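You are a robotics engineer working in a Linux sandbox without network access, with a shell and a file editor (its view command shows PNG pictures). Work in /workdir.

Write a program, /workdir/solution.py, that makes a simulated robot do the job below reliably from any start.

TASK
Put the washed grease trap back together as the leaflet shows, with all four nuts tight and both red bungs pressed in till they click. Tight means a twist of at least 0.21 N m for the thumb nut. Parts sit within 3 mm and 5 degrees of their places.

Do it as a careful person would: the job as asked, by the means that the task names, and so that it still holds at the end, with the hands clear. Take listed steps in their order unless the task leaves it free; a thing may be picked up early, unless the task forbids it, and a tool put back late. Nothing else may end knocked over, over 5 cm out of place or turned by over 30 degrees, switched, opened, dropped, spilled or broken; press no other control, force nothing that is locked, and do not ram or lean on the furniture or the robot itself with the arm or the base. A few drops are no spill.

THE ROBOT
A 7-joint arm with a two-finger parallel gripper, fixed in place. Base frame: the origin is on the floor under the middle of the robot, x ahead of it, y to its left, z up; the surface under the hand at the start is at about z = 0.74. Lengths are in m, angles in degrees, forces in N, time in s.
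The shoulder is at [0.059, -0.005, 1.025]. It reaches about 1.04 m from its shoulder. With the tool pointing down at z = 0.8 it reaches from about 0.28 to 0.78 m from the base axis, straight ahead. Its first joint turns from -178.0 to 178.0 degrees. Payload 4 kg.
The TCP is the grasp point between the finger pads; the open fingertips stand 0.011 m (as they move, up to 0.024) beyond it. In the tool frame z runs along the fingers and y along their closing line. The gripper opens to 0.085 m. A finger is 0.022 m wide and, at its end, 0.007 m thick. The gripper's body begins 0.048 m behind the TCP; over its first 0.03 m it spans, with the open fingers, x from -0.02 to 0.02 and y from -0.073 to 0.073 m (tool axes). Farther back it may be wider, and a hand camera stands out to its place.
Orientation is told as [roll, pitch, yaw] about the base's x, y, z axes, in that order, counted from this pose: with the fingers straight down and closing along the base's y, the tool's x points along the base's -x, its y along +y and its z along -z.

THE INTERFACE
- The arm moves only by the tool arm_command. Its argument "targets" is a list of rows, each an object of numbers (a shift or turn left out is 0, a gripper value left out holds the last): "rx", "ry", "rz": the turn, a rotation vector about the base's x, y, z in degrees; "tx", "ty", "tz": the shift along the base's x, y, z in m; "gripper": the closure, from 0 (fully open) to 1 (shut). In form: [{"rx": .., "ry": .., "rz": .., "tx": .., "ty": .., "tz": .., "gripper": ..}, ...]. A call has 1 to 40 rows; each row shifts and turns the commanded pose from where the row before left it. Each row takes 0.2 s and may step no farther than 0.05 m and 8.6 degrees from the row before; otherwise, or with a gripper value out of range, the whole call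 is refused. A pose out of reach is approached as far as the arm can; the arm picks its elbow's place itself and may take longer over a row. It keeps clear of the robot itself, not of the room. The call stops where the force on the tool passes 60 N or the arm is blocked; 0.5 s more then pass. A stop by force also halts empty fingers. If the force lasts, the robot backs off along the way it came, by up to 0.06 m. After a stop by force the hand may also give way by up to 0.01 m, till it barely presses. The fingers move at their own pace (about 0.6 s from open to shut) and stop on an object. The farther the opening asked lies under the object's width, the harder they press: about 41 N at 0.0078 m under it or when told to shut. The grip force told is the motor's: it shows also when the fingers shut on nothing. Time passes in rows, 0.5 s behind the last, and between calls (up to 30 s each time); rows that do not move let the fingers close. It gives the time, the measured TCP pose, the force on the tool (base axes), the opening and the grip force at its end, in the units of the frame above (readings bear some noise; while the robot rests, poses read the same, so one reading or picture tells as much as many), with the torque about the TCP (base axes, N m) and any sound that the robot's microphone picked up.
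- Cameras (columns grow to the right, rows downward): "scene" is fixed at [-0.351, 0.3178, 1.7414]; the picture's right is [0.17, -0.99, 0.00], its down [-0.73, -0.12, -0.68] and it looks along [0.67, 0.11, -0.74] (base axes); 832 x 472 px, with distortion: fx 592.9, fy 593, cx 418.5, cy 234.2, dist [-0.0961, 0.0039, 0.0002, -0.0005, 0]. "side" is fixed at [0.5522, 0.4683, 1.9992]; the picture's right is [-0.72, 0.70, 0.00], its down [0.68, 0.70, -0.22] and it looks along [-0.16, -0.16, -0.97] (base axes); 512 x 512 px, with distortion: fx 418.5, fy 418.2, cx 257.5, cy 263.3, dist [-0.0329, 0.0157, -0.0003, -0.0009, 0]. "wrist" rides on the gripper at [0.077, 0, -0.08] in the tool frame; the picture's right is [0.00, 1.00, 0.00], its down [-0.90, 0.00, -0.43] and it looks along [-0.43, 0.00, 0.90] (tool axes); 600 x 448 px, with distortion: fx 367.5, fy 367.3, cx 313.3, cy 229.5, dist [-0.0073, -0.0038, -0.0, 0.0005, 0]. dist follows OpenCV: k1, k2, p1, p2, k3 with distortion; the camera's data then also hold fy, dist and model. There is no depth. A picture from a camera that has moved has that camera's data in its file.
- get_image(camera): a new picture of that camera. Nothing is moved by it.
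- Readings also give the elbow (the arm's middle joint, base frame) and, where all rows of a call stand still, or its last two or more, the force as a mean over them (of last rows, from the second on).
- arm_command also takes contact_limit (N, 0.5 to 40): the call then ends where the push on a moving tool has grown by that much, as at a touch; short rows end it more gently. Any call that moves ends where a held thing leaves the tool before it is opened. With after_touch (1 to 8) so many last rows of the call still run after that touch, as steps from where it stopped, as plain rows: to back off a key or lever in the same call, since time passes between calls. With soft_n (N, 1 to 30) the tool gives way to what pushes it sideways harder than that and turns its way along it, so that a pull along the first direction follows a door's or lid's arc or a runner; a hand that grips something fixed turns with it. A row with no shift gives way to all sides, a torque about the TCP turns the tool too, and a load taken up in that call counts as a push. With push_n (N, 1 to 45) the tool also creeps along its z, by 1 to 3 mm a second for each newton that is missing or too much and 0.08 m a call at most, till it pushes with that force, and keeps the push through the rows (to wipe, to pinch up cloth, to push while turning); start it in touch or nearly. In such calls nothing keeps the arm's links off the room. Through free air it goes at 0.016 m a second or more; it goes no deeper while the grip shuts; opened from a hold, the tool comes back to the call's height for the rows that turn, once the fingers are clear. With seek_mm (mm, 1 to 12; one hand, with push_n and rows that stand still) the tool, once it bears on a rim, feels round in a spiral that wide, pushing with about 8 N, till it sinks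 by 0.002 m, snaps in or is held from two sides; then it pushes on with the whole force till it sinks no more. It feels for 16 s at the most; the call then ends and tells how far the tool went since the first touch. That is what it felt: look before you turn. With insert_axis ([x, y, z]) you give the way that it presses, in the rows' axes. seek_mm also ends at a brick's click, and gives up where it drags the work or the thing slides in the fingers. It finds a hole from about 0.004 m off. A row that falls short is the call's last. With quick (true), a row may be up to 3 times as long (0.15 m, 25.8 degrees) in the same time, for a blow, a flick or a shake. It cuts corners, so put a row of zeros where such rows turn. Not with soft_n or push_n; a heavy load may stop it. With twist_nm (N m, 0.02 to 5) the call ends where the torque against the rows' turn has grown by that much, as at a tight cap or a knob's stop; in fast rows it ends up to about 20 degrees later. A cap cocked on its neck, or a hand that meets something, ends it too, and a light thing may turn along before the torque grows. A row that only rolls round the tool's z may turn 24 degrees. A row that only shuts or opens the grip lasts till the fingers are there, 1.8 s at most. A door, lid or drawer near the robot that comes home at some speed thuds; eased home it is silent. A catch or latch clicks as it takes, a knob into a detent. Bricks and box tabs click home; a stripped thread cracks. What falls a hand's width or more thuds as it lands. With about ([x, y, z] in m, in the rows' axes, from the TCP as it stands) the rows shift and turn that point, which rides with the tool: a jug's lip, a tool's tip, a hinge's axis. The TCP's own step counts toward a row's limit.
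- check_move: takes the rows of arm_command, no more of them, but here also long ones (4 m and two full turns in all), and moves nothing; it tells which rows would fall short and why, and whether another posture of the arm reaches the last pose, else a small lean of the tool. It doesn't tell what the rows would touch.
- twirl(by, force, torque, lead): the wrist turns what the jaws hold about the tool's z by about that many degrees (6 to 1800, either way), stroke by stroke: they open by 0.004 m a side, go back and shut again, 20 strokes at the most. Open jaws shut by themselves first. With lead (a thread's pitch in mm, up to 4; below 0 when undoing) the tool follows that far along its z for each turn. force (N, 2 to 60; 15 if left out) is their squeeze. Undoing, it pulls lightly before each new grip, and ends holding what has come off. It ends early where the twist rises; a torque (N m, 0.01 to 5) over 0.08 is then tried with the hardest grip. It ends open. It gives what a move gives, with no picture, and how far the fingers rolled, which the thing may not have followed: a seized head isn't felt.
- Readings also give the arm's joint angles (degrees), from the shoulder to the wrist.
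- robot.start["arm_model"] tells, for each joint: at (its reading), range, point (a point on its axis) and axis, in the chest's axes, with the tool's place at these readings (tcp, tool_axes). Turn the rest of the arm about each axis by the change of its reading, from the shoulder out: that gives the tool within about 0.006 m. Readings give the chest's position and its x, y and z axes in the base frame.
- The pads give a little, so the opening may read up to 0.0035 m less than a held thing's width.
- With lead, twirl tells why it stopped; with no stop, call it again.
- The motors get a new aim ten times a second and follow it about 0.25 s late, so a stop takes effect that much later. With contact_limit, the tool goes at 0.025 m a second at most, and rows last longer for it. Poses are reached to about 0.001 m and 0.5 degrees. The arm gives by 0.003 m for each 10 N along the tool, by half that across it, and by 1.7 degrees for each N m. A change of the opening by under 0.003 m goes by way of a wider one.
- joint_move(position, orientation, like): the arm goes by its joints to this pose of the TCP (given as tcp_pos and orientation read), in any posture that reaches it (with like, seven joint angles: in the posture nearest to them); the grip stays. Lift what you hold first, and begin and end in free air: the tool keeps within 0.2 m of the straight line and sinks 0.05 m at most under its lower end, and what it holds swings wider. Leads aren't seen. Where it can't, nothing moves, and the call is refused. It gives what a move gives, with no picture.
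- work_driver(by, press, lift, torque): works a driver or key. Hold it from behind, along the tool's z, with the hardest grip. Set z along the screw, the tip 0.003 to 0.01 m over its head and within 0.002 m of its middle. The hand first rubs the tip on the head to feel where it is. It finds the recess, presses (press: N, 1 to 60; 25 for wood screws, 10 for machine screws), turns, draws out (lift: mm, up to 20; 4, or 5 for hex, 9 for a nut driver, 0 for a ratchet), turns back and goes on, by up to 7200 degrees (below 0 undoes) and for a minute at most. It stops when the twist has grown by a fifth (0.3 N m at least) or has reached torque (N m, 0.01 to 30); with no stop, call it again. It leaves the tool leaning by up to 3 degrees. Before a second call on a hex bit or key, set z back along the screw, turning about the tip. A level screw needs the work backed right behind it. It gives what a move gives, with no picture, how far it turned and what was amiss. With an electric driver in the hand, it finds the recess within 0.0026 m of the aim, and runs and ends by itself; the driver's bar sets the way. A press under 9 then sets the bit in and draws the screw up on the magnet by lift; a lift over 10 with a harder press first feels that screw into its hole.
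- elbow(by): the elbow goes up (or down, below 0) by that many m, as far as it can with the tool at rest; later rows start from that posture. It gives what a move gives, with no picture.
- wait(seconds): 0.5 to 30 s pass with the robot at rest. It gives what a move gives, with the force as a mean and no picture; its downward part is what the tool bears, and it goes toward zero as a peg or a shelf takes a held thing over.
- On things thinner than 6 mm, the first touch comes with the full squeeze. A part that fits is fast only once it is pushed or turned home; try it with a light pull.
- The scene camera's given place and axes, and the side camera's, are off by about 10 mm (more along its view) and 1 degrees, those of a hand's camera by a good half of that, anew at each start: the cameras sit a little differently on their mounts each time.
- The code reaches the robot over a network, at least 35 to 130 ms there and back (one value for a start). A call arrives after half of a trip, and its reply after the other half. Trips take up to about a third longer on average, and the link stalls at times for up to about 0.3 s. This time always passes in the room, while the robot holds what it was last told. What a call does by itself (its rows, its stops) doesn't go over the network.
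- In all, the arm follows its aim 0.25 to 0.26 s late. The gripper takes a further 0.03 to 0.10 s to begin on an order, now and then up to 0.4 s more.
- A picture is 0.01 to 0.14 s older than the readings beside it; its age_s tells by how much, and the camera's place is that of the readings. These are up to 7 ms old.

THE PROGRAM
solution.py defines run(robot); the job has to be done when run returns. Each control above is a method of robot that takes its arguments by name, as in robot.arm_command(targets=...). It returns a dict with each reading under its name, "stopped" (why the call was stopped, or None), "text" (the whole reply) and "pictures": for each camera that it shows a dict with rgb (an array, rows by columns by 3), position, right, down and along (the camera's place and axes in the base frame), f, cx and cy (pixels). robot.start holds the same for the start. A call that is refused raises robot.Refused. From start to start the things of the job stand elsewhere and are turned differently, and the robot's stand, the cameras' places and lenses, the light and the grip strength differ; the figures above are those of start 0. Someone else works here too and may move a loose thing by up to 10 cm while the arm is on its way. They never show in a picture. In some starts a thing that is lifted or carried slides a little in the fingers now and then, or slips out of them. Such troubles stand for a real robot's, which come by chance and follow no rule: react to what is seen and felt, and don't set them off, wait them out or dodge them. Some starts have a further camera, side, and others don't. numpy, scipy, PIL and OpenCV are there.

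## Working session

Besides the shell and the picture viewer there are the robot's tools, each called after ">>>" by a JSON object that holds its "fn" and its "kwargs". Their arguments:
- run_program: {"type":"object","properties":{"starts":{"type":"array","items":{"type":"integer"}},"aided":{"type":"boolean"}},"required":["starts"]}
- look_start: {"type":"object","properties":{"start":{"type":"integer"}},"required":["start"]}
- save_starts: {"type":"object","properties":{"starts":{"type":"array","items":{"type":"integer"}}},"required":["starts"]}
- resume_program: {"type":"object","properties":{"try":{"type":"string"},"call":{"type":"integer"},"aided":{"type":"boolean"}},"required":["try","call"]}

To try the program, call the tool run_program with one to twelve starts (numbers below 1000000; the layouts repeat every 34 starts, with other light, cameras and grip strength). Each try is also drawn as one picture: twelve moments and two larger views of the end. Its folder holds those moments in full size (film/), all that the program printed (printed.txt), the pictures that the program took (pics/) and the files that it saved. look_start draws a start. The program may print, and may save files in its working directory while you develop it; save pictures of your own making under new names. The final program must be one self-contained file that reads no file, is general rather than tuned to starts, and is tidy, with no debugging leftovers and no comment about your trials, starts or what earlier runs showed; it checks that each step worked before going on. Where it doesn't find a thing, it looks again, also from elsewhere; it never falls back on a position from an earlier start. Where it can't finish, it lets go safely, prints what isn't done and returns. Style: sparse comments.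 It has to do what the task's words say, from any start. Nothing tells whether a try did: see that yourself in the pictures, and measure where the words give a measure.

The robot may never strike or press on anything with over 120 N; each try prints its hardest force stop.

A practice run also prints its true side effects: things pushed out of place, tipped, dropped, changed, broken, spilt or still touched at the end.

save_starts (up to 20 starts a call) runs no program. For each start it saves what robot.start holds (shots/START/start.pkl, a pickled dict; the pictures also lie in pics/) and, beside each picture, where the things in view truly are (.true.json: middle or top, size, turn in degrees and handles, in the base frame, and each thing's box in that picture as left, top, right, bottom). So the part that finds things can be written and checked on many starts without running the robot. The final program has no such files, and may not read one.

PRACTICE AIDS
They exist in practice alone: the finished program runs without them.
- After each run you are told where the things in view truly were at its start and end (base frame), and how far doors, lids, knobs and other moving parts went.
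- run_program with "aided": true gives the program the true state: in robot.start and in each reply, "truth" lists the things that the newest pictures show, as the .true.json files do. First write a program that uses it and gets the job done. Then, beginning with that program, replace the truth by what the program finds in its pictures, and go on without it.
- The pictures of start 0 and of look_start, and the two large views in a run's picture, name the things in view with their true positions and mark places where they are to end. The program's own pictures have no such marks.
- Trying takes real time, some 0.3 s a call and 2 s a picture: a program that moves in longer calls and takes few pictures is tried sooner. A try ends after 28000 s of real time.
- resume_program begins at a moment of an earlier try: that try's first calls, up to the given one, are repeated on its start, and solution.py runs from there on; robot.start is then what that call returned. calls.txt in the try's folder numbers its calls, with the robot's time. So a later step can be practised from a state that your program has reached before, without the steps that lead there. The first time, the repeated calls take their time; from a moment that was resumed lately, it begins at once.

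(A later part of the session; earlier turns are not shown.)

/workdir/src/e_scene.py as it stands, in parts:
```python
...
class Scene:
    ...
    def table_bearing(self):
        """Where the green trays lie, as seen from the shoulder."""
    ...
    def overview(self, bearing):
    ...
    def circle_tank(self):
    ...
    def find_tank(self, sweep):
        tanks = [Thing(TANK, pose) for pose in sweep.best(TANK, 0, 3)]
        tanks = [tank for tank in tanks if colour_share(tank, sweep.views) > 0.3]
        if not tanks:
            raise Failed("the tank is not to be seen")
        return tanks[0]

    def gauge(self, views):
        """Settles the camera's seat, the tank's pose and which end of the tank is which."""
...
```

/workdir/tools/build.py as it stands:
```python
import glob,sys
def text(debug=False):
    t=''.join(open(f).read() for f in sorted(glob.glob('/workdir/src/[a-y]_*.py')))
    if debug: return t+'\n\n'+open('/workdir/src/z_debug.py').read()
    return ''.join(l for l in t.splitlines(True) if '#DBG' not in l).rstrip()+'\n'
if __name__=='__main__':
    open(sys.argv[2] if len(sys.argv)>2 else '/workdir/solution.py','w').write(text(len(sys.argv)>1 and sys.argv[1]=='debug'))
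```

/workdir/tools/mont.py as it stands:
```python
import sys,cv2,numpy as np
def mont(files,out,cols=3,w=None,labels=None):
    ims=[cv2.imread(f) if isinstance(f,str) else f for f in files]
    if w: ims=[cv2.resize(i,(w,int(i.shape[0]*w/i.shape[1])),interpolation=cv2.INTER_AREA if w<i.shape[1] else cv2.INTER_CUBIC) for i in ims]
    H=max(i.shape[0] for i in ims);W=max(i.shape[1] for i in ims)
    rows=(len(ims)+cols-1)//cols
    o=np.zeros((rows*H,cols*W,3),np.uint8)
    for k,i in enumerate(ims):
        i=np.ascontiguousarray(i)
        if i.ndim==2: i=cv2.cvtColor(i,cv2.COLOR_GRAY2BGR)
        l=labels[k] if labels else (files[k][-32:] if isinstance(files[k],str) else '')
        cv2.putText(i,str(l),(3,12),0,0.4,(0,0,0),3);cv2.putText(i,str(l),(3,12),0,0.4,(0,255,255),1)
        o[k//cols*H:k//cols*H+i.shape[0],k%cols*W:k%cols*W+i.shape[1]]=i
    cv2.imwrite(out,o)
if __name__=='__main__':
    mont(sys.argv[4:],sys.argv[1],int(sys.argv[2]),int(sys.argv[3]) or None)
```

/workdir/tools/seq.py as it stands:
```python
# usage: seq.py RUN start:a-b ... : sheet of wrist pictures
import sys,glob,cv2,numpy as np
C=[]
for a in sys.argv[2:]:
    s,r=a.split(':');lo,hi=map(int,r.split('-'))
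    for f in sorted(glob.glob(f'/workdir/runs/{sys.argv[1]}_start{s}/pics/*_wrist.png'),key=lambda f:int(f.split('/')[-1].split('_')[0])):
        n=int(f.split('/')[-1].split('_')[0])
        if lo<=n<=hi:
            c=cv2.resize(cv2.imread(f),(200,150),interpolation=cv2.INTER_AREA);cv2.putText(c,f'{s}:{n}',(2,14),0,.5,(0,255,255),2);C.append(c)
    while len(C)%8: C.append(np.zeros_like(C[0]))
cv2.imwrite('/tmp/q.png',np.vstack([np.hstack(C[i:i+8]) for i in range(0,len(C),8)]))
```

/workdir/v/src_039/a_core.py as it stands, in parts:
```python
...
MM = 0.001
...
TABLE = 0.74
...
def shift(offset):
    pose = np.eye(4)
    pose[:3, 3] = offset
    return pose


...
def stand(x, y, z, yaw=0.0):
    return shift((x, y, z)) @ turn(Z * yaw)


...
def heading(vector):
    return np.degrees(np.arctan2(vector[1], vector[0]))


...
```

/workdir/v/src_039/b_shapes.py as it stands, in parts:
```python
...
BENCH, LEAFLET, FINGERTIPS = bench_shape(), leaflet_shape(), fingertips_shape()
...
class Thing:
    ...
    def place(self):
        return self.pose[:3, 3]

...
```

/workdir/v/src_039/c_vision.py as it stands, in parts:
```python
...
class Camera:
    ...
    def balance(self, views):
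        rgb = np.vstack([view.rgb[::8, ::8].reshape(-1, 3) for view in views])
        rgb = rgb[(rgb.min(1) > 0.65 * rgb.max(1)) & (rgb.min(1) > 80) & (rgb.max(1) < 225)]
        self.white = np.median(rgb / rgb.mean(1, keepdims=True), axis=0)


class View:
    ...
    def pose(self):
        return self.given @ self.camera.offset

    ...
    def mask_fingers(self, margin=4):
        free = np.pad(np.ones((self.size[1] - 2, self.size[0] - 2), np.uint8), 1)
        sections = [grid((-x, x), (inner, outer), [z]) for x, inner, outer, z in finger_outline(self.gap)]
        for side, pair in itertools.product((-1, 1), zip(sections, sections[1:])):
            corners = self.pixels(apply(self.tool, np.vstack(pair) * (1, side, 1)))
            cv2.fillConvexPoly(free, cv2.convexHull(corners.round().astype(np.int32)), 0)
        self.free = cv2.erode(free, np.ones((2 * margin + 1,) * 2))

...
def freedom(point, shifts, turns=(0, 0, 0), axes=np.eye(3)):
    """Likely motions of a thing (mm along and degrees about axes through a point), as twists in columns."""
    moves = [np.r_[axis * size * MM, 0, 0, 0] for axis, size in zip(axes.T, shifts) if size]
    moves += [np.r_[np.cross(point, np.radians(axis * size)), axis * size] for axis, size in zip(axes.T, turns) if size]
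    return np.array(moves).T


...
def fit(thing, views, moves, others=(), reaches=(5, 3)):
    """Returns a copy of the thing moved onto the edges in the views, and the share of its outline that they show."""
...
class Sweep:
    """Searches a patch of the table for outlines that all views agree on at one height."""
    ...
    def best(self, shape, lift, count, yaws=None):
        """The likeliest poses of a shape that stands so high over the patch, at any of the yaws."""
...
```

```bash
cd /workdir && export OMP_NUM_THREADS=1 OPENBLAS_NUM_THREADS=1; python3 tools/blind.py 039_128 "
s.survey()
pickle.dump((a.camera.offset,a.camera.white,s.tank.pose,_dump(s.fixtures),_dump(s.loose)),open('/tmp/128.pkl','wb'))
print([(t.shape.name,t.place.round(3),round(heading(t.pose[:,0]))) for t in s.fixtures],heading(s.tank.pose[:,0]),s.last_view.n)
" 2>&1 | tail -40 | cut -c1-400; python3 tools/seq.py 039 128:0-60
```

```text
0 v-1 0s gauge 0.794 [0.255 0.685] [0.767 -0.004 0.74] [-4.6 7.7 -7.03]
0 v-1 0s bench [0.585 0.421 0.537] [0.436 0.153 0.74] 0.159
0 v-1 0s leaflet [0.737 0.377 0.816 0.819 0.82 0.22]
0 v-1 0s spot lid [0.639 0.426 0.776] 2.64 0.785 <?>
0 v-1 0s spot basket [0.556 -0.285 0.795] 0.000 0.811 <?>
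0 v-1 0s spot orange baffle [0.735 -0.283 0.796] 1.41 0.706 <?>
0 v-1 0s spot blue baffle [0.639 -0.282 0.796] 0.454 0.796 <?>
0 v-1 0s spot black baffle [0.687 -0.283 0.796] 0.258 0.759 <?>
0 v-1 0s spot bell [0.465 -0.279 0.777] 0.000 0.763 <?>
0 v-1 0s spot cartridge [0.414 -0.36 0.784] 0.000 0.815 <?>
0 v-1 0s spot standpipe [0.553 0.454 0.771] 0.000 0.257 <?>
0 v-1 0s spot bung [0.52 -0.146 0.755] 0.000 0.77 <?>
0 v-1 0s spot bung [0.524 0.13 0.755] 0.000 0.747 <?>
0 v-1 0s spot nut [0.487 0.020 0.752] 0.000 0.892 <?>
0 v-1 0s spot nut [0.41 -0.020 0.748] 0.000 0.88 <?>
0 v-1 0s spot nut [0.413 -0.088 0.749] 0.000 0.877 <?>
0 v-1 0s spot nut [0.467 0.132 0.751] 0.000 0.804 <?>
0 v-1 0s spot collar [0.41 0.054 0.745] 0.000 0.868 <?>
0 v-1 0s spot collar [0.407 0.148 0.745] 0.000 0.853 <?>
0 v-1 0s spot collar [0.485 -0.077 0.749] 0.000 0.851 <?>
0 v-1 0s spot collar [0.534 0.053 0.749] 0.000 0.841 <?>
0 v-1 0s spot standpipe [0.409 -0.054 0.777] 0.000 0.249 <?>
0 v-1 0s spot standpipe [0.409 -0.054 0.777] 0.000 0.249 <?>
0 v-1 0s spot standpipe [0.409 -0.054 0.777] 0.000 0.249 <?>
0 v-1 0s spot standpipe [0.409 -0.054 0.777] 0.000 0.249 <?>
0 v-1 0s spot standpipe [0.409 -0.054 0.777] 0.000 0.249 <?>
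0 v-1 0s spot standpipe [0.409 -0.054 0.777] 0.000 0.249 <?>
0 v-1 0s spot standpipe [0.409 -0.054 0.777] 0.000 0.249 <?>
0 v-1 0s spot standpipe [0.409 -0.054 0.777] 0.000 0.249 <?>
0 v-1 0s spot standpipe [0.409 -0.054 0.777] 0.000 0.249 <?>
0 v-1 0s spot standpipe [0.409 -0.054 0.777] 0.000 0.249 <?>
0 v-1 0s spot standpipe [0.409 -0.054 0.777] 0.000 0.249 <?>
0 v-1 0s tray 0 [0.605 -0.318 0.739] 0.761
0 v-1 0s tray 1 [0.604 0.34 0.739] 0.832
0 v-1 0s tray 2 [0.496 0.004 0.738] 0.823
[('bench', array([0.436, 0.153, 0.74 ]), 0), ('leaflet', array([0.969, 0.076, 0.745]), 4), ('tray', array([ 0.605, -0.318,  0.74 ]), 0), ('tray', array([0.604, 0.34 , 0.74 ]), 175), ('tray', array([0.496, 0.004, 0.74 ]), 90)] -133.772177799859 65
time 27.087903261184692
```

View /tmp/q.png

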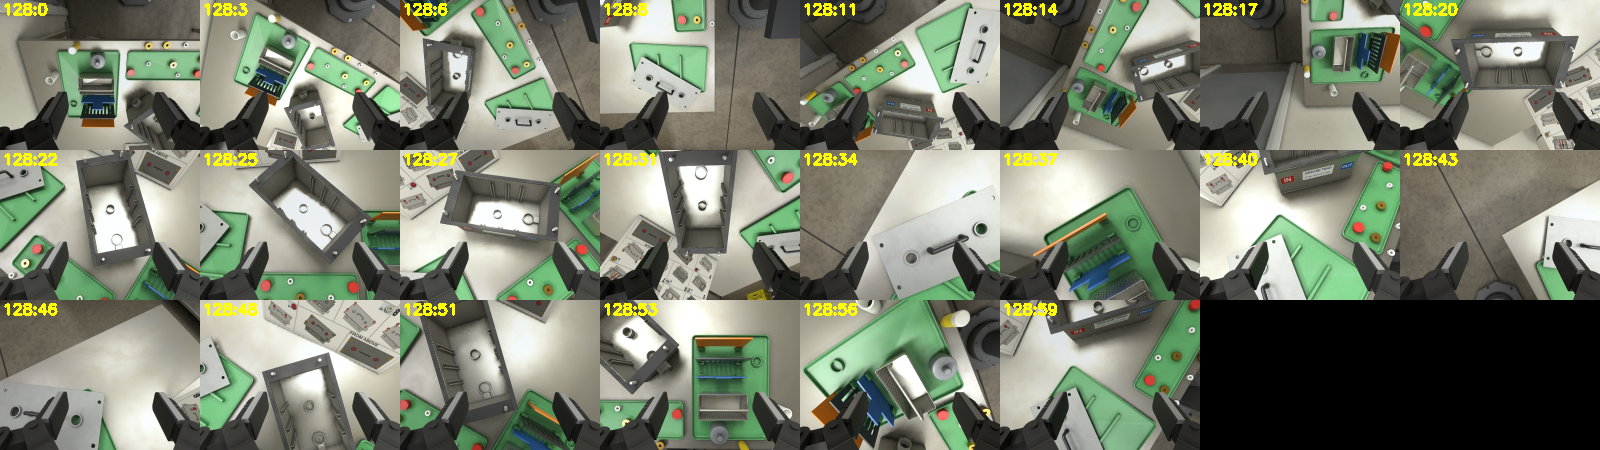

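```bash
cd /workdir && export OMP_NUM_THREADS=1 OPENBLAS_NUM_THREADS=1 && grep -h " bench " runs/0{20,21,24,29,34,35}_start*/printed.txt | cut -d' ' -f4- | awk '{printf "%s | ", $0; if (NR%2==0) print ""}'; cat > /tmp/t5.py <<'EOF'
b=a.facing=s.table_bearing();views=s.overview(b);a.camera.balance(views)
for v in views: v.mask_fingers(25)
sweep = Sweep(views, stand(0, 0, TABLE, b) @ shift(X * 0.5), (0.55, 0.85), 2.5 * MM, 2)
B=[fit(Thing(BENCH, pose), views, freedom(pose[:3, 3], (10, 10, 0), Z), reaches=(16, 10, 6)) for pose in sweep.best(BENCH, 0, 20, range(-25, 26))]
s.bench,s.tank=B[0][0],s.find_tank(sweep);views+=s.circle_tank()
for v in views: v.mask_fingers(25)
s.gauge(views)
for t,sc in B:
    u,sc2=fit(t, views, freedom(t.place, (10, 10, 0), Z), [s.tank], (10, 5, 3))
    print(t.place.round(3)[:2],round(heading(t.pose[:,0]),1),round(sc,2),u.place.round(3)[:2],round(sc2,2))
EOF
python3 tools/blind.py 039_128 "$(cat /tmp/t5.py)"
```

```text
bench [0.852 0.774 0.762] [0.173 0.32 0.74] 45 | bench [0.812 0.789 0.749] [0.208 0.354 0.74] 45.1 | 
bench [0.817 0.703 0.41] [0.279 0.212 0.74] 45 | bench [0.719 0.267 0.394] [0.169 0.252 0.74] 45 | 
bench [0.832 0.484 0.401] [0.397 0.053 0.74] -0.001 | bench [0.757 0.632 0.67] [0.243 0.247 0.74] 45 | 
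bench [0.758 0.407 0.661] [0.242 0.248 0.74] 45 | bench [0.684 0.512 0.623] [0.242 0.177 0.74] 44.9 | 
bench [0.791 0.783 0.711] [0.347 -0.048 0.74] -0.061 | bench [0.765 0.698 0.389] [0.21 0.353 0.74] 45.1 | 
bench [0.799 0.691 0.692] [0.279 0.213 0.74] 45 | bench [0.805 0.341 0.468] [0.279 0.213 0.74] 45 | 
bench [0.669 0.593 0.403] [0.314 0.105 0.74] 44.9 | bench [0.801 0.684 0.414] [0.278 0.213 0.74] 45 | 
bench [0.728 0.441 0.431] [0.209 0.212 0.74] 44.9 | bench [0.887 0.601 0.779] [0.28 0.283 0.74] 45 | 
bench [0.765 0.451 0.713] [0.21 0.283 0.74] 45 | bench [0.787 0.511 0.472] [0.244 0.178 0.74] 45 | 
bench [0.813 0.565 0.696] [0.244 0.247 0.74] 45 | bench [0.717 0.517 0.674] [0.174 0.246 0.74] 44.9 | 
bench [0.757 0.694 0.41] [0.209 0.283 0.74] 45 | bench [0.784 0.707 0.648] [0.21 0.283 0.74] 45 | 
bench [0.781 0.694 0.397] [0.205 0.357 0.74] 45.1 | bench [0.809 0.353 0.458] [0.279 0.213 0.74] 45 | 
bench [0.725 0.626 0.496] [0.278 0.142 0.74] 44.9 | bench [0.767 0.766 0.593] [0.246 0.003 0.74] -0.167 | 
bench [0.825 0.825 0.676] [0.243 0.248 0.74] 45 | bench [0.762 0.502 0.665] [0.207 0.213 0.74] 44.8 | 
bench [0.775 0.532 0.662] [0.172 0.247 0.74] 44.8 | bench [0.832 0.496 0.494] [0.398 -0.048 0.74] 0.023 | 
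bench [0.803 0.804 0.745] [0.172 0.319 0.74] 45 | bench [0.728 0.585 0.729] [0.107 -0.243 0.74] -45.2 | 
bench [0.766 0.692 0.638] [0.281 0.211 0.74] 45 | bench [0.815 0.638 0.655] [0.245 0.246 0.74] 45 | 
bench [0.613 0.809 0.568] [0.243 0.248 0.74] 44.9 | bench [0.838 0.622 0.596] [0.398 0.005 0.74] 0.036 | 
bench [0.868 0.744 0.695] [0.209 0.353 0.74] 45 | bench [0.77 0.688 0.447] [0.279 0.212 0.74] 44.9 | 
bench [0.452 0.337 0.798] [0.398 -0.047 0.74] 0.021 | bench [0.808 0.7 0.488] [0.279 0.212 0.74] 45 | 
bench [0.801 0.725 0.417] [0.174 0.317 0.74] 45 | bench [0.733 0.527 0.615] [0.106 -0.243 0.74] -45.1 | 
bench [0.778 0.751 0.666] [0.208 0.354 0.74] 45 | bench [0.789 0.694 0.542] [0.278 0.213 0.74] 45 | 
bench [0.665 0.766 0.763] [0.281 0.21 0.74] 45 | bench [0.722 0.613 0.613] [0.172 0.248 0.74] 44.9 | 
bench [0.414 0.797 0.38] [0.398 0.051 0.74] -0.037 | bench [0.763 0.416 0.636] [0.244 0.247 0.74] 45 | 
bench [0.823 0.651 0.667] [0.243 0.248 0.74] 45 | bench [0.713 0.711 0.69] [0.241 0.251 0.74] 44.9 | 
bench [0.672 0.596 0.466] [0.314 0.106 0.74] 44.8 | bench [0.78 0.667 0.814] [0.279 0.212 0.74] 45 | 
bench [0.807 0.615 0.544] [0.245 0.247 0.74] 44.9 | bench [0.755 0.485 0.49] [0.208 0.212 0.74] 44.9 | 
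bench [0.451 0.726 0.636] [0.243 0.178 0.74] 44.9 | bench [0.846 0.729 0.584] [0.28 0.282 0.74] 45 | 
bench [0.659 0.868 0.596] [0.398 0.004 0.74] 0.015 | bench [0.776 0.692 0.629] [0.21 0.282 0.74] 44.9 | 
bench [0.775 0.527 0.457] [0.244 0.176 0.74] 44.8 | bench [0.721 0.825 0.73] [0.314 0.247 0.74] 45 | 
bench [0.72 0.722 0.681] [0.241 0.25 0.74] 44.9 | bench [0.675 0.59 0.469] [0.314 0.106 0.74] 44.9 | 
bench [0.457 0.724 0.64] [0.243 0.178 0.74] 44.9 | bench [0.72 0.831 0.741] [0.314 0.247 0.74] 45 | 
0 v-1 0s gauge 0.794 [0.255 0.685] [0.767 -0.004 0.74] [-4.6 7.7 -7.03]
[0.426 0.165] 0.6 0.39 [0.436 0.153] 0.59
[0.3   0.166] -0.2 0.38 [0.305 0.158] 0.42
[0.301 0.412] -0.1 0.37 [0.309 0.409] 0.54
[0.385 0.166] -0.1 0.47 [0.397 0.153] 0.73
[0.425 0.024] -1.5 0.38 [0.435 0.005] 0.54
[ 0.424 -0.015] -1.3 0.35 [0.436 0.004] 0.56
[0.296 0.023] -0.5 0.28 [0.302 0.008] 0.41
[ 0.297 -0.016] -0.4 0.28 [0.302 0.007] 0.42
[0.385 0.021] -0.1 0.43 [0.397 0.003] 0.81
[ 0.384 -0.017] -0.1 0.46 [0.397 0.003] 0.84
[0.312 0.849] -2.1 0.35 [0.312 0.849] 0.0
[0.431 0.413] -0.5 0.4 [0.437 0.405] 0.56
[0.387 0.412] -0.1 0.38 [0.397 0.405] 0.72
[ 0.415 -0.376] -1.6 0.31 [ 0.426 -0.37 ] 0.45
[0.298 0.244] -0.7 0.27 [0.306 0.238] 0.31
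[ 0.42  -0.141] -1.5 0.28 [ 0.433 -0.134] 0.38
[ 0.363 -0.352] -12.6 0.22 [ 0.361 -0.339] 0.23
[0.312 0.783] -0.5 0.18 [0.312 0.776] 0.21
[ 0.421 -0.094] -1.6 0.3 [ 0.434 -0.094] 0.4
[ 0.363 -0.313] -21.8 0.21 [ 0.365 -0.309] 0.17
time 2.8208534717559814
```

```bash
cd /workdir && python3 tools/mont.py /tmp/m.png 3 480 runs/039_start128/pics/0{03,06,08,11,14,17}_wrist.png
```

```text
(no output)
```

View /tmp/m.png

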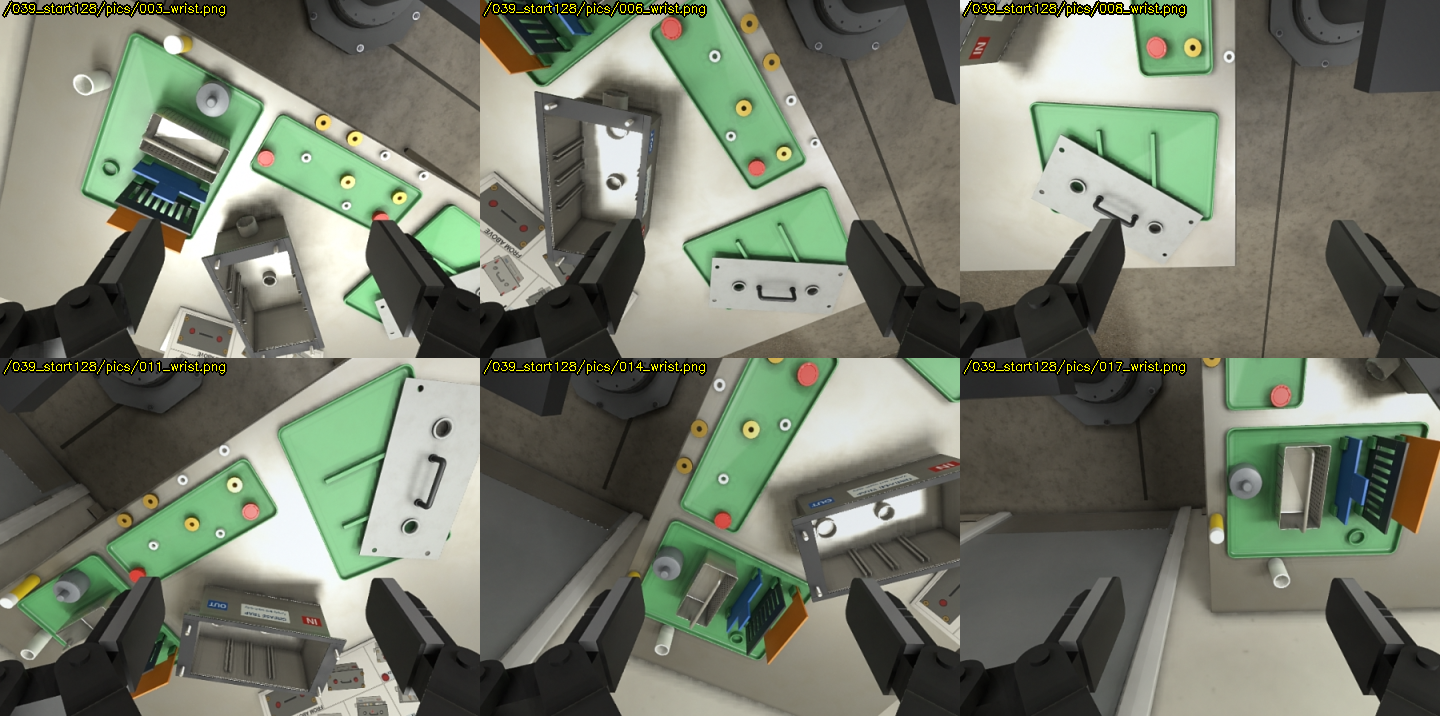

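```bash
cd /workdir && grep -n "def survey" -A 75 src/e_scene.py && cat /tmp/t5.py && cat tools/blind.py
```

```text
209:    def survey(self):
210-        bearing = self.arm.facing = self.table_bearing()
211-        views = self.overview(bearing)
212-        self.arm.camera.balance(views)
213-        for _ in range(3):
214-            for view in views:
215-                view.mask_fingers(25)
216-            sweep = Sweep(views, stand(0, 0, TABLE, bearing) @ shift(X * 0.5), (0.55, 0.85), 2.5 * MM, 2)
217-            benches = [fit(Thing(BENCH, pose), views, freedom(pose[:3, 3], (10, 10, 0), Z), reaches=(16, 10, 6))
218-                       for pose in sweep.best(BENCH, 0, 3, range(-25, 26))]
219-            if not benches:
220-                raise Failed("the table is not to be seen")
221-            self.bench, self.tank = benches[0][0], self.find_tank(sweep)
222-            self.fixtures = [self.bench]
223-            views += self.circle_tank()
224-            for view in views:
225-                view.mask_fingers(25)
226-            if self.gauge(views):
227-                break
228-        else:
229-            raise Failed("the tank could not be measured")
230-        benches = [fit(bench, views, freedom(bench.place, (10, 10, 0), Z), [self.tank], (10, 5, 3))
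231-                   for bench, _ in benches]
232-        self.bench.pose = max(benches, key=second)[0].pose
233-        log("bench", [score for _, score in benches], self.bench.place, heading(self.bench.pose[:, 0]))  #DBG
234-        self.arm.facing = heading(self.bench.pose[:, 0])
235-        self.fixtures += self.find_leaflet(views)
236-        self.take_stock(views)
237-        self.find_trays(views)
238-
239-    # ------------------------------------------------------------ finding the parts
240-
241-    def trays(self):
242-        return [thing for thing in self.fixtures if thing.shape in TRAYS]
243-
244-    def floors(self):
245-        """What loose parts may lie on, and how high that is over the table."""
246-        inside = RIM + 3 if self.top().shape is LID else 7
247-        return [(self.top(), inside * MM), *((tray, 4 * MM) for tray in self.trays())]
248-
249-    def floor_under(self, point):
250-        table = self.tank.place[2]
251-        return table + max([0] + [height for thing, height in self.floors() if table + height < point[2]
252-                                  and thing.distance(np.r_[point[:2], table + height - 1.5 * MM]) < 0])
253-
254-    def missing(self, shape):
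255-        return PARTS[shape] - sum(thing.shape is shape for thing in self.loose + self.mounted)
256-
257-    def table_cells(self):
258-        cells = apply(self.bench.pose, grid(np.arange(0.01, 0.62, 0.03), np.arange(-0.57, 0.58, 0.03), [0.012]))
259-        cells = cells[norm(cells - self.arm.shoulder) < 0.98]
260-        for thing in self.things(*self.trays()):
261-            cells = cells[thing.distance(cells) > 0.008]
262-        return cells
263-
264-    def sweep(self, big, views, patch, half):
265-        return Sweep(views, patch, half, 2 * MM, 2) if big else Sweep(views, patch, half, screens=self.screens())
266-
267-    def spot_parts(self, shapes, views, patch, half, least):
268-        """Notes the missing parts that the views show standing upright."""
269-        for big in (True, False):
270-            sweep = self.sweep(big, views, patch, half)
271-            for shape in (shape for shape in shapes if bool(shape.period) == big and self.missing(shape)):
272-                lifts = np.array((16, 10) if shape is LID else (4,) if big else (0, 4)) * MM
273-                for thing, score in sweep.find(shape, lifts, self.things(), self.missing(shape)):
274-                    log("spot", shape.name, thing.middle, slant(thing.pose), score, thing)  #DBG
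275-                    if score > least:
276-                        self.loose.append(thing)
277-
278-    def take_stock(self, views):
279-        """Looks over the whole table, into ever more corners, until no part is missing."""
280-        cells = self.table_cells()
281-        for _ in range(12):
282-            self.spot_parts(PARTS, views, self.bench.pose @ shift(X * 0.32), (0.38, 0.66), FAIR)
283-            if not any(map(self.missing, PARTS)):
284-                return
b=a.facing=s.table_bearing();views=s.overview(b);a.camera.balance(views)
for v in views: v.mask_fingers(25)
sweep = Sweep(views, stand(0, 0, TABLE, b) @ shift(X * 0.5), (0.55, 0.85), 2.5 * MM, 2)
B=[fit(Thing(BENCH, pose), views, freedom(pose[:3, 3], (10, 10, 0), Z), reaches=(16, 10, 6)) for pose in sweep.best(BENCH, 0, 20, range(-25, 26))]
s.bench,s.tank=B[0][0],s.find_tank(sweep);views+=s.circle_tank()
for v in views: v.mask_fingers(25)
s.gauge(views)
for t,sc in B:
    u,sc2=fit(t, views, freedom(t.place, (10, 10, 0), Z), [s.tank], (10, 5, 3))
    print(t.place.round(3)[:2],round(heading(t.pose[:,0]),1),round(sc,2),u.place.round(3)[:2],round(sc2,2))
# usage: blind.py RUN_start "code": replays the survey of an unaided run from its pictures; V(n) gives the view of picture n
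import sys,pickle,glob,time,json;sys.path.insert(0,'/workdir/tools')
import build
exec(compile(build.text(True),'sol','exec'))
d='/workdir/runs/'+sys.argv[1].replace('_','_start');S=pickle.load(open('/workdir/shots/%s/start.pkl'%sys.argv[1].split('_')[1],'rb'))
F={int(f.split('/')[-1].split('_')[0]):f for f in glob.glob(d+'/pics/*_wrist.png')};N=sorted(F)
def pic(n): return dict(json.load(open(F[n][:-3]+'json')),rgb=cv2.imread(F[n])[...,::-1])
def campose(p):
    T=shift(p['position']);T[:3,:3]=Rotation.from_matrix(np.c_[p['right'],p['down'],p['along']]).as_matrix();return T
class Fake:
    class Refused(Exception): pass
    start=S
D.robot=Spy(Fake());D.f=open('/dev/null','w');job=Job(D.robot);scene=s=job.scene;hand=job.hand;a=job.arm
mount=inverse(a.pose)@campose(S['pictures']['wrist'])
def V(n,gap=.085):
    p=pic(n);v=View(p,a.camera,campose(p)@inverse(mount),gap);s.last_view=v;v.n=n;return v
it=iter(N[1:])
Scene.overview=lambda s,b:[V(next(it)) for _ in range(6)]
Scene.circle_tank=lambda s:[V(next(it)) for _ in range(5)]
Scene.explore=lambda s,p,views,d=0:views.append(V(next(it)))
t0=time.time()
exec(sys.argv[2])
print('time',time.time()-t0)
```

```bash
cd /workdir && sed -n 1,208p src/e_scene.py; grep -n "BENCH" src/*.py; grep -n "class Sweep" -A 110 src/c_*.py src/d_*.py | cut -d- -f3- | head -150; nproc
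```

```text
# ---------------------------------------------------------------- what stands where

PARTS = {LID: 1, BASKET: 1, ORANGE: 1, BLUE: 1, BLACK: 1, BELL: 1, CARTRIDGE: 1, STANDPIPE: 1,
         BUNG: 2, NUT: 4, COLLAR: 4}
SIGHT = unit(np.array([-0.33, 0, 0.94]))
FAIR, SURE = 0.52, 0.62
REVERSIBLE = (STANDPIPE, COLLAR)


class Scene:
    def __init__(self, arm):
        self.arm = arm
        self.bench = self.tank = self.last_view = None
        self.fixtures, self.loose, self.mounted = [], [], []

    def things(self, *but):
        known = [self.tank, *self.fixtures, *self.loose, *self.mounted]
        return [thing for thing in known if thing and thing not in but]

    def parts(self, shape):
        return [thing for thing in self.loose if thing.shape is shape]

    def screens(self):
        return [thing for thing in self.things() if thing.spans()[1].max() > TABLE + 0.08]

    def top(self):
        return next((thing for thing in self.mounted if thing.shape is LID), self.tank)

    def look(self):
        self.last_view = self.arm.look()
        return self.last_view

    # ------------------------------------------------------------ getting about

    def strain(self, poses, slack=0.0):
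        """The arm's own strain at each pose, and that of bringing the forearm near the wall."""
        room = self.bench.distance(self.arm.wrist(poses) + self.arm.shoulder, TABLE + 0.1)
        return self.arm.strain(poses, slack) + np.where(room > 0.068, 8 * ramp(room, 0.14, 0.068), np.inf)

    def routes(self, goal):
        start = self.arm.aim
        yield [start, goal]
        for detour, rise in itertools.product((False, True), (0.03, 0.06, 0.1, 0.15, 0.2, 0.26, 0.33, 0.4)):
            level = min(start[2, 3], goal[2, 3]) + rise
            ends = [self.arm.drawn_in(raised(pose, max(0.0, level - pose[2, 3]))) for pose in (start, goal)]
            if detour:
                hub = shift([*apply(self.bench.pose, X * 0.15)[:2], level])
                ends.insert(1, hub @ tool_axes(heading(hub[:3, 3] - self.arm.shoulder) + 180))
            yield [start, *ends, goal]

    def route(self, goal, gap):
        """The first way that keeps well clear of everything, or else the clearest that does not touch."""
        balls = np.vstack([hand_balls(gap), hand_balls(self.arm.gap), self.arm.load])
        best, most = None, 5 * MM
        for corners in self.routes(goal):
            path = [pose for a, b in zip(corners, corners[1:]) if not np.allclose(a, b)
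                    for pose in (*self.arm.blend(a, b), b)] or [goal]
            easy = np.abs(self.arm.posture(np.array([self.arm.aim, *path]))[1] - 61) < 53
            if np.all(easy[1:] >= easy[:-1]):
                between = [shift((b[:3, 3] - a[:3, 3]) / 2) @ a for a, b in zip([self.arm.aim, *path], path)]
                room = clearance([self.arm.aim, *between, *path], balls, self.things())
                if room.min() >= min(0.016, room[0], room[-1]) - 2 * MM:
                    return path
                if room.min() > most:
                    best, most = path, room.min()
        return best

    def travel(self, goal, gap=None):
        arm = self.arm
        arm.raise_elbow()
        for attempt in range(3):
            path = self.route(arm.leaned(goal), arm.gap if gap is None else gap)
            if path is None:
                raise Failed("there is no clear way")
            stop = arm.follow(path, gap, rest=2)
            if not stop:
                return
            if attempt or "force" not in stop:
                arm.unwind()
        raise Failed(f"the arm was stopped ({stop})")

    # ------------------------------------------------------------ choosing views

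    def viewpoint(self, target, distance, yaw, tilt):
        mount = inverse(self.last_view.tool) @ self.last_view.pose
        return shift(target) @ tool_axes(yaw, tilt) @ shift(-SIGHT * distance - mount[:3, 3])

    def sightings(self, tool, points, screens):
        """Which points the camera would see from a tool pose, and from which directions."""
        view = self.last_view
        eye = (tool @ inverse(view.tool) @ view.pose)[:3, 3]
        seen = view.shows(apply(view.tool @ inverse(tool), points), ())
        for thing in screens:
            if seen.any():
                seen[seen] = ~thing.hides(points[seen], eye)
        return seen * ramp(norm(eye - points), 0.75, 0.3) * unit(eye - points)[:, 2], unit(eye - points)

    def explore(self, points, views, distance=0.3):
        """Adds the view that shows most of the points that the views so far show poorly."""
        screens = self.screens()
        past = [self.sightings(view.tool, points, screens) for view in views]
        need = np.prod([np.ones(len(points))] + [1 - 0.75 * worth for worth, _ in past], axis=0)
        targets, left = [need @ points / need.sum()], need.copy()
        for _ in range(4 if np.ptp(points, axis=0).max() > 0.1 else 0):
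            targets.append(points[left.argmax()])
            left *= ramp(norm(points - targets[-1]), 0.05, 0.2)
        poses = np.array([self.viewpoint(target, distance + back, yaw, tilt) for target in targets
                          for back, yaw, tilt in grid((0, 0.1), range(0, 360, 30), (-45, -25, -5, 15))])
        poses = poses[self.strain(poses) < 2.5]
        if len(poses):
            poses = poses[clearance(poses, np.vstack([hand_balls(WIDE), self.arm.load]), self.things()) > 0.02]

        def gain(pose):
            worth, sight = self.sightings(pose, points, screens)
            for old_worth, old_sight in past:
                worth = worth * np.where(old_worth > 0, ramp(norm(sight - old_sight), -0.05, 0.35), 1)
            return worth @ need * (1 - norm(turn_between(self.arm.aim, pose)) / 600)

        for pose in sorted((pose for pose in poses if pose[2, 3] > TABLE + 0.15), key=gain, reverse=True)[:6]:
            try:
                self.travel(pose, None if len(self.arm.load) else WIDE)
            except Failed:
                continue
            views.append(self.look())
            return

    # ------------------------------------------------------------ the first survey

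    def table_bearing(self):
        """Where the green trays lie, as seen from the shoulder."""
        view = View(self.arm.robot.start["pictures"]["scene"], Camera(), self.arm.pose, self.arm.gap)
        rgb = view.rgb + 4
        green = (rgb[..., 1] > 1.15 * np.maximum(rgb[..., 0], rgb[..., 2])) & (rgb[..., 1] > 45)
        rows, columns = np.nonzero(cv2.erode(green.astype(np.uint8), np.ones((3, 3))))
        rays = np.c_[columns, rows, np.ones(len(rows))] @ (view.pose[:3, :3] @ np.linalg.inv(view.lens)).T
        spots = view.pose[:3, 3] + rays * (TABLE - view.pose[2, 3]) / rays[:, 2:] - self.arm.shoulder
        spots = spots[norm(spots) < 1.1]
        if len(spots) < 200:
            return heading(self.arm.pose[:3, 3] - self.arm.shoulder)
        return np.percentile(heading(spots.T), [3, 97]).mean()

    def overview(self, bearing):
        stops = [(-30, 60), (0, 60), (30, 60), (30, 300), (0, 300), (-30, 300)]
        self.arm.follow([raised(self.arm.aim, max(0.0, 1.15 - self.arm.aim[2, 3]))], WIDE)
        views = []
        for side, yaw in stops[::-1 if self.arm.reading["joint angles"][6] > 0 else 1]:
            self.travel(stand(*self.arm.shoulder[:2], 1.19, bearing + side) @ shift(X * 0.42) @ tool_axes(yaw))
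            views.append(self.look())
        return views

    def circle_tank(self):
        target, views = apply(self.tank.pose, Z * RIM * MM), []
        stops = [(315, 10), (215, -40), (180, -45), (145, -40), (45, 10)]
        for yaw, tilt in stops[::1 if self.arm.reading["joint angles"][6] > 0 else -1]:
            yaw += heading(target - self.arm.shoulder)
            poses = [self.viewpoint(target, 0.33, yaw, tilt + more) for more in sorted(range(-24, 25, 4), key=abs)]
            pose = next((pose for pose in poses if self.arm.strain(pose) < 2.5), poses[0])
            self.travel(self.arm.drawn_in(raised(pose, max(0.0, 1.05 - pose[2, 3]))), WIDE)
            views.append(self.look())
        return views

    def find_tank(self, sweep):
        tanks = [Thing(TANK, pose) for pose in sweep.best(TANK, 0, 3)]
        tanks = [tank for tank in tanks if colour_share(tank, sweep.views) > 0.3]
        if not tanks:
            raise Failed("the tank is not to be seen")
        return tanks[0]

    def gauge(self, views):
        """Settles the camera's seat, the tank's pose and which end of the tank is which."""
        camera, trials = self.arm.camera, []
        for slide in (0, -0.028, 0.028):
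            camera.offset = np.eye(4)
            trials.append((*calibrate(Thing(TANK, self.tank.pose @ shift(X * slide)), views), camera.offset))
        self.tank, score, camera.offset = max(trials, key=second)
        for view in views:
            view.mask_fingers()
        ends = [support(Thing(FITTINGS, self.tank.pose @ turn(Z * yaw)), views, [self.tank]) for yaw in (0, 180)]
        log("gauge", score, ends, self.tank.place, camera.offset[:3, 3] / MM)  #DBG
        self.tank.pose = self.tank.pose @ turn(Z * 180 * np.argmax(ends))
        return score > 0.55 and max(ends) > 0.4

    def find_leaflet(self, views):
        sweep, found = Sweep(views, self.bench.pose @ shift(X * 0.62), (0.2, 0.45), 2 * MM, 2), []
        for height in LEAFLET_RULES[1:]:
            rule = apply(LEAFLET_LEAN, X * height * MM)
            for pose in sweep.best(RULE, rule[2], 2, range(-30, 31)):
                face = Sweep(views, pose @ shift(-rule) @ LEAFLET_LEAN, (0.3, 0.4), 2 * MM, 2)
                found += face.find(LEAFLET, [0], [self.tank], 1, [0])
        log("leaflet", [score for _, score in found])  #DBG
        return [thing for thing, _ in sorted(found, key=second, reverse=True)[:1]]

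    def find_trays(self, views):
        """Finds the three trays: the best candidates, one of each size, that do not overlap."""
        patches = [(self.bench.pose @ shift(X * 0.3), (0.36, 0.66))]
        patches += [(stand(*lid.place[:2], TABLE), (0.27, 0.27)) for lid in self.parts(LID)]
        sweeps = [Sweep(views, patch, half, 2 * MM, 2, self.things(self.bench)) for patch, half in patches]
        found = [[[], *([pair] for sweep in sweeps for pair in sweep.find(shape, [0], self.things(), 5))]
                 for shape in TRAYS]

        def worth(pairs):
            apart = all(norm(a.place - b.place) > 0.15 for (a, _), (b, _) in itertools.combinations(pairs, 2))
            return apart * sum(score - 0.35 for _, score in pairs)

        for tray, score in max((sum(choice, []) for choice in itertools.product(*found)), key=worth):
            log("tray", TRAYS.index(tray.shape), tray.place, score)  #DBG
            self.fixtures.append(Thing(tray.shape, raised(tray.pose, self.tank.place[2] - tray.place[2])))

src/b_shapes.py:278:BENCH, LEAFLET, FINGERTIPS = bench_shape(), leaflet_shape(), fingertips_shape()
src/e_scene.py:217:            benches = [fit(Thing(BENCH, pose), views, freedom(pose[:3, 3], (10, 10, 0), Z), reaches=(16, 10, 6))
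src/e_scene.py:218:                       for pose in sweep.best(BENCH, 0, 3, range(-25, 26))]
src/f_hand.py:506:                spots.append(Thing(BENCH, pose))
src/z_debug.py:28:    S={s.name:s for s in (*PARTS,TANK,LEAFLET,BENCH)}
src/c_vision.py:298:class Sweep:
    """Searches a patch of the table for outlines that all views agree on at one height."""

    def __init__(self, views, patch, half, cell=1.5 * MM, coarse=1, screens=()):
        self.views, self.cell, self.coarse, self.screens, self.fields = views, cell, coarse, screens, {}
        self.corner = patch @ shift((-half[0], -half[1], 0))
        self.size = tuple(int(2 * h / cell / coarse) * coarse for h in half)

    def plane(self, height):
        return self.corner @ shift(Z * height) @ np.diag([self.cell, self.cell, 1, 1])

    def strays(self, shape, height):
        """Spots where the views show edges on a shape's colour that no screen accounts for, each with its weight."""
        plane, total, count = self.plane(height), 0.0, 0.7
        width = int(shape.extent / self.cell / 2) * 2 + 3
        for view in self.views:
            free = view.unhidden(self.screens, plane[2, 3])
            tint = colour_match(shape.colour, view.rgb.reshape(-1, 3) / view.camera.white).reshape(free.shape)
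            fresh = cv2.erode(free, np.ones((9, 9))) * widened(np.uint8(tint > 0.6), 3)
            layers = [view.flatten(widened(layer * fresh, 3), plane, self.size) for layer in view.edges[::2]]
            share = np.mean([widened(layer, width) for layer in layers], axis=0)
            total, count = total + share, count + np.maximum(share, view.flatten(free, plane, self.size))
        weight = cv2.blur(total / count, (width, width))
        return [(apply(plane, (column, row, 0)), weight[row, column]) for row, column in peaks(weight, 2 * width + 1)]

    def field(self, height):
        """Edge directions as doubled angles, so that both polarities add up and clutter cancels."""
        key = round(height / MM)
        if key not in self.fields:
            plane = self.plane(height)
            total, count = np.zeros((*self.size[::-1], 2), np.float32), np.float32(0.7)
            for view in self.views:
                flat = view.flatten(np.log(view.rgb + 60), plane, self.size)
                free = view.flatten(view.unhidden(self.screens, plane[2, 3]), plane, self.size)
                _, _, xx, yy, xy = gradients(flat)
                weight = free / (xx + yy + 1.0)
                total += cv2.merge([(xx - yy) * weight, 2 * xy * weight])
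                count = count + free
            field = total / count[..., None]
            if self.coarse > 1:
                field = cv2.GaussianBlur(field, (0, 0), 0.8 * self.coarse)[::self.coarse, ::self.coarse]
            self.fields[key] = cv2.split(field)
        return self.fields[key]

    def response(self, level, points, tangents, radius):
        spots, cells = points + radius * (1 + 1j), np.arange(2 * radius + 1)
        columns, rows = (ramp(np.abs(cells - values[:, None]), 1, 0) for values in (spots.real, spots.imag))
        kernel = (rows.T * -tangents ** 2) @ columns
        return sum(cv2.filter2D(layer, -1, part.astype(np.float32), borderType=cv2.BORDER_CONSTANT)
                   for layer, part in zip(self.field(level), (kernel.real, kernel.imag)))

    def best(self, shape, lift, count, yaws=None):
        """The likeliest poses of a shape that stands so high over the patch, at any of the yaws."""
        edges, cell, period = shape.edges, self.cell * self.coarse, shape.period
        edges = edges[(np.abs(edges[:, 2] - shape.level) < 3 * MM) & (np.abs(edges[:, 5]) < 0.3)]
        points, tangents = edges[:, :2] @ (1, 1j) / cell, edges[:, 3:5] @ (1, 1j)
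        radius = int(np.abs(points).max()) + 2
        if yaws is None:
            yaws = np.arange(0, period, period / 2 / radius) if period else [0]
        top, top_yaw = -1, 0
        for yaw in yaws:
            spin = np.exp(1j * np.radians(yaw))
            score = self.response(shape.level + lift, points * spin, tangents * spin, radius) / len(points)
            top, top_yaw = np.maximum(top, score), np.where(score > top, yaw, top_yaw)
        return [self.corner @ stand(column * cell, row * cell, lift, top_yaw[row, column])
                for row, column in peaks(top, 7)[:count]]

    def find(self, shape, lifts, others, count=1, yaws=None):
        poses = [pose for lift in lifts for pose in self.best(shape, lift, 5 + 2 * count, yaws)]
        return sift(shape, poses, self.views, others)[:count]


def peaks(score, apart):
    rows, columns = np.nonzero((score >= widened(score, apart)) & (score > 0.05))
    return np.c_[rows, columns][np.argsort(-score[rows, columns])]


def sift(shape, poses, views, others, weight=lambda thing: 1.0):
    """The distinct things that rough poses settle on, each with the trust it earns, the best first."""
    found, kept = [], []
    for thing in (Thing(shape, pose) for pose in poses):
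        vacant = all(other.distance(thing.middle) > 0 for other in others if other.shape not in (TANK, *TRAYS))
        if (vacant or shape in TRAYS) and colour_share(thing, views, others) > 0.25:
            for reaches in ((10, 6, 4), (5, 3)) if 5 < slant(thing.pose) < 175 and not shape.period else [(5, 3)]:
                thing, _ = fit(thing, views, leeway(thing), others, reaches)
            if shape is NUT and slant(thing.pose) < 20:
                thing = hub_up(thing, views, others) or thing
            found.append((thing, trust(thing, views, others) * weight(thing)))
    for thing, score in sorted(found, key=second, reverse=True):
        if all(norm(thing.middle - other.middle) > 0.016 for other, _ in kept):
            kept.append((thing, score))
    return kept


def hub_up(nut, views, others):
    """The nut turned over, if the views show its hub on top; its other edges look alike either way up."""
    upturned, _ = fit(Thing(NUT, raised(nut.pose, 2.5 * MM) @ reversal(NUT)), views, leeway(nut), others)
    return upturned if support(Thing(HUB, upturned.pose), views, others) > 0.48 else None


def tumbles(shape, views, spot, others):
    """The likeliest poses of a round part that lies anyhow near a spot."""
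    step, found = shape.extent / 16 + 0.8 * MM, []
    shifts = grid(*[np.arange(-8, 9) * step] * 2, (0, 4 * MM))
    for angle in range(0, 181, 15):
        for yaw in np.linspace(0, 360, int(24 * np.sin(np.radians(angle))) + 1, endpoint=False):
            thing = Thing(shape, stand(*spot, yaw) @ resting(shape, angle))
            near = ramp(np.hstack([view.misses(thing, others, shifts) for view in views]), 1.5 * step, 0)
            scores = near.sum(1) / (near.shape[1] + 20)
            found.append((scores.max(), shift(shifts[scores.argmax()]) @ thing.pose))
    return [pose for _, pose in sorted(found[1:-1], key=first)[-12:] + [found[0], found[-1]]]
2
```

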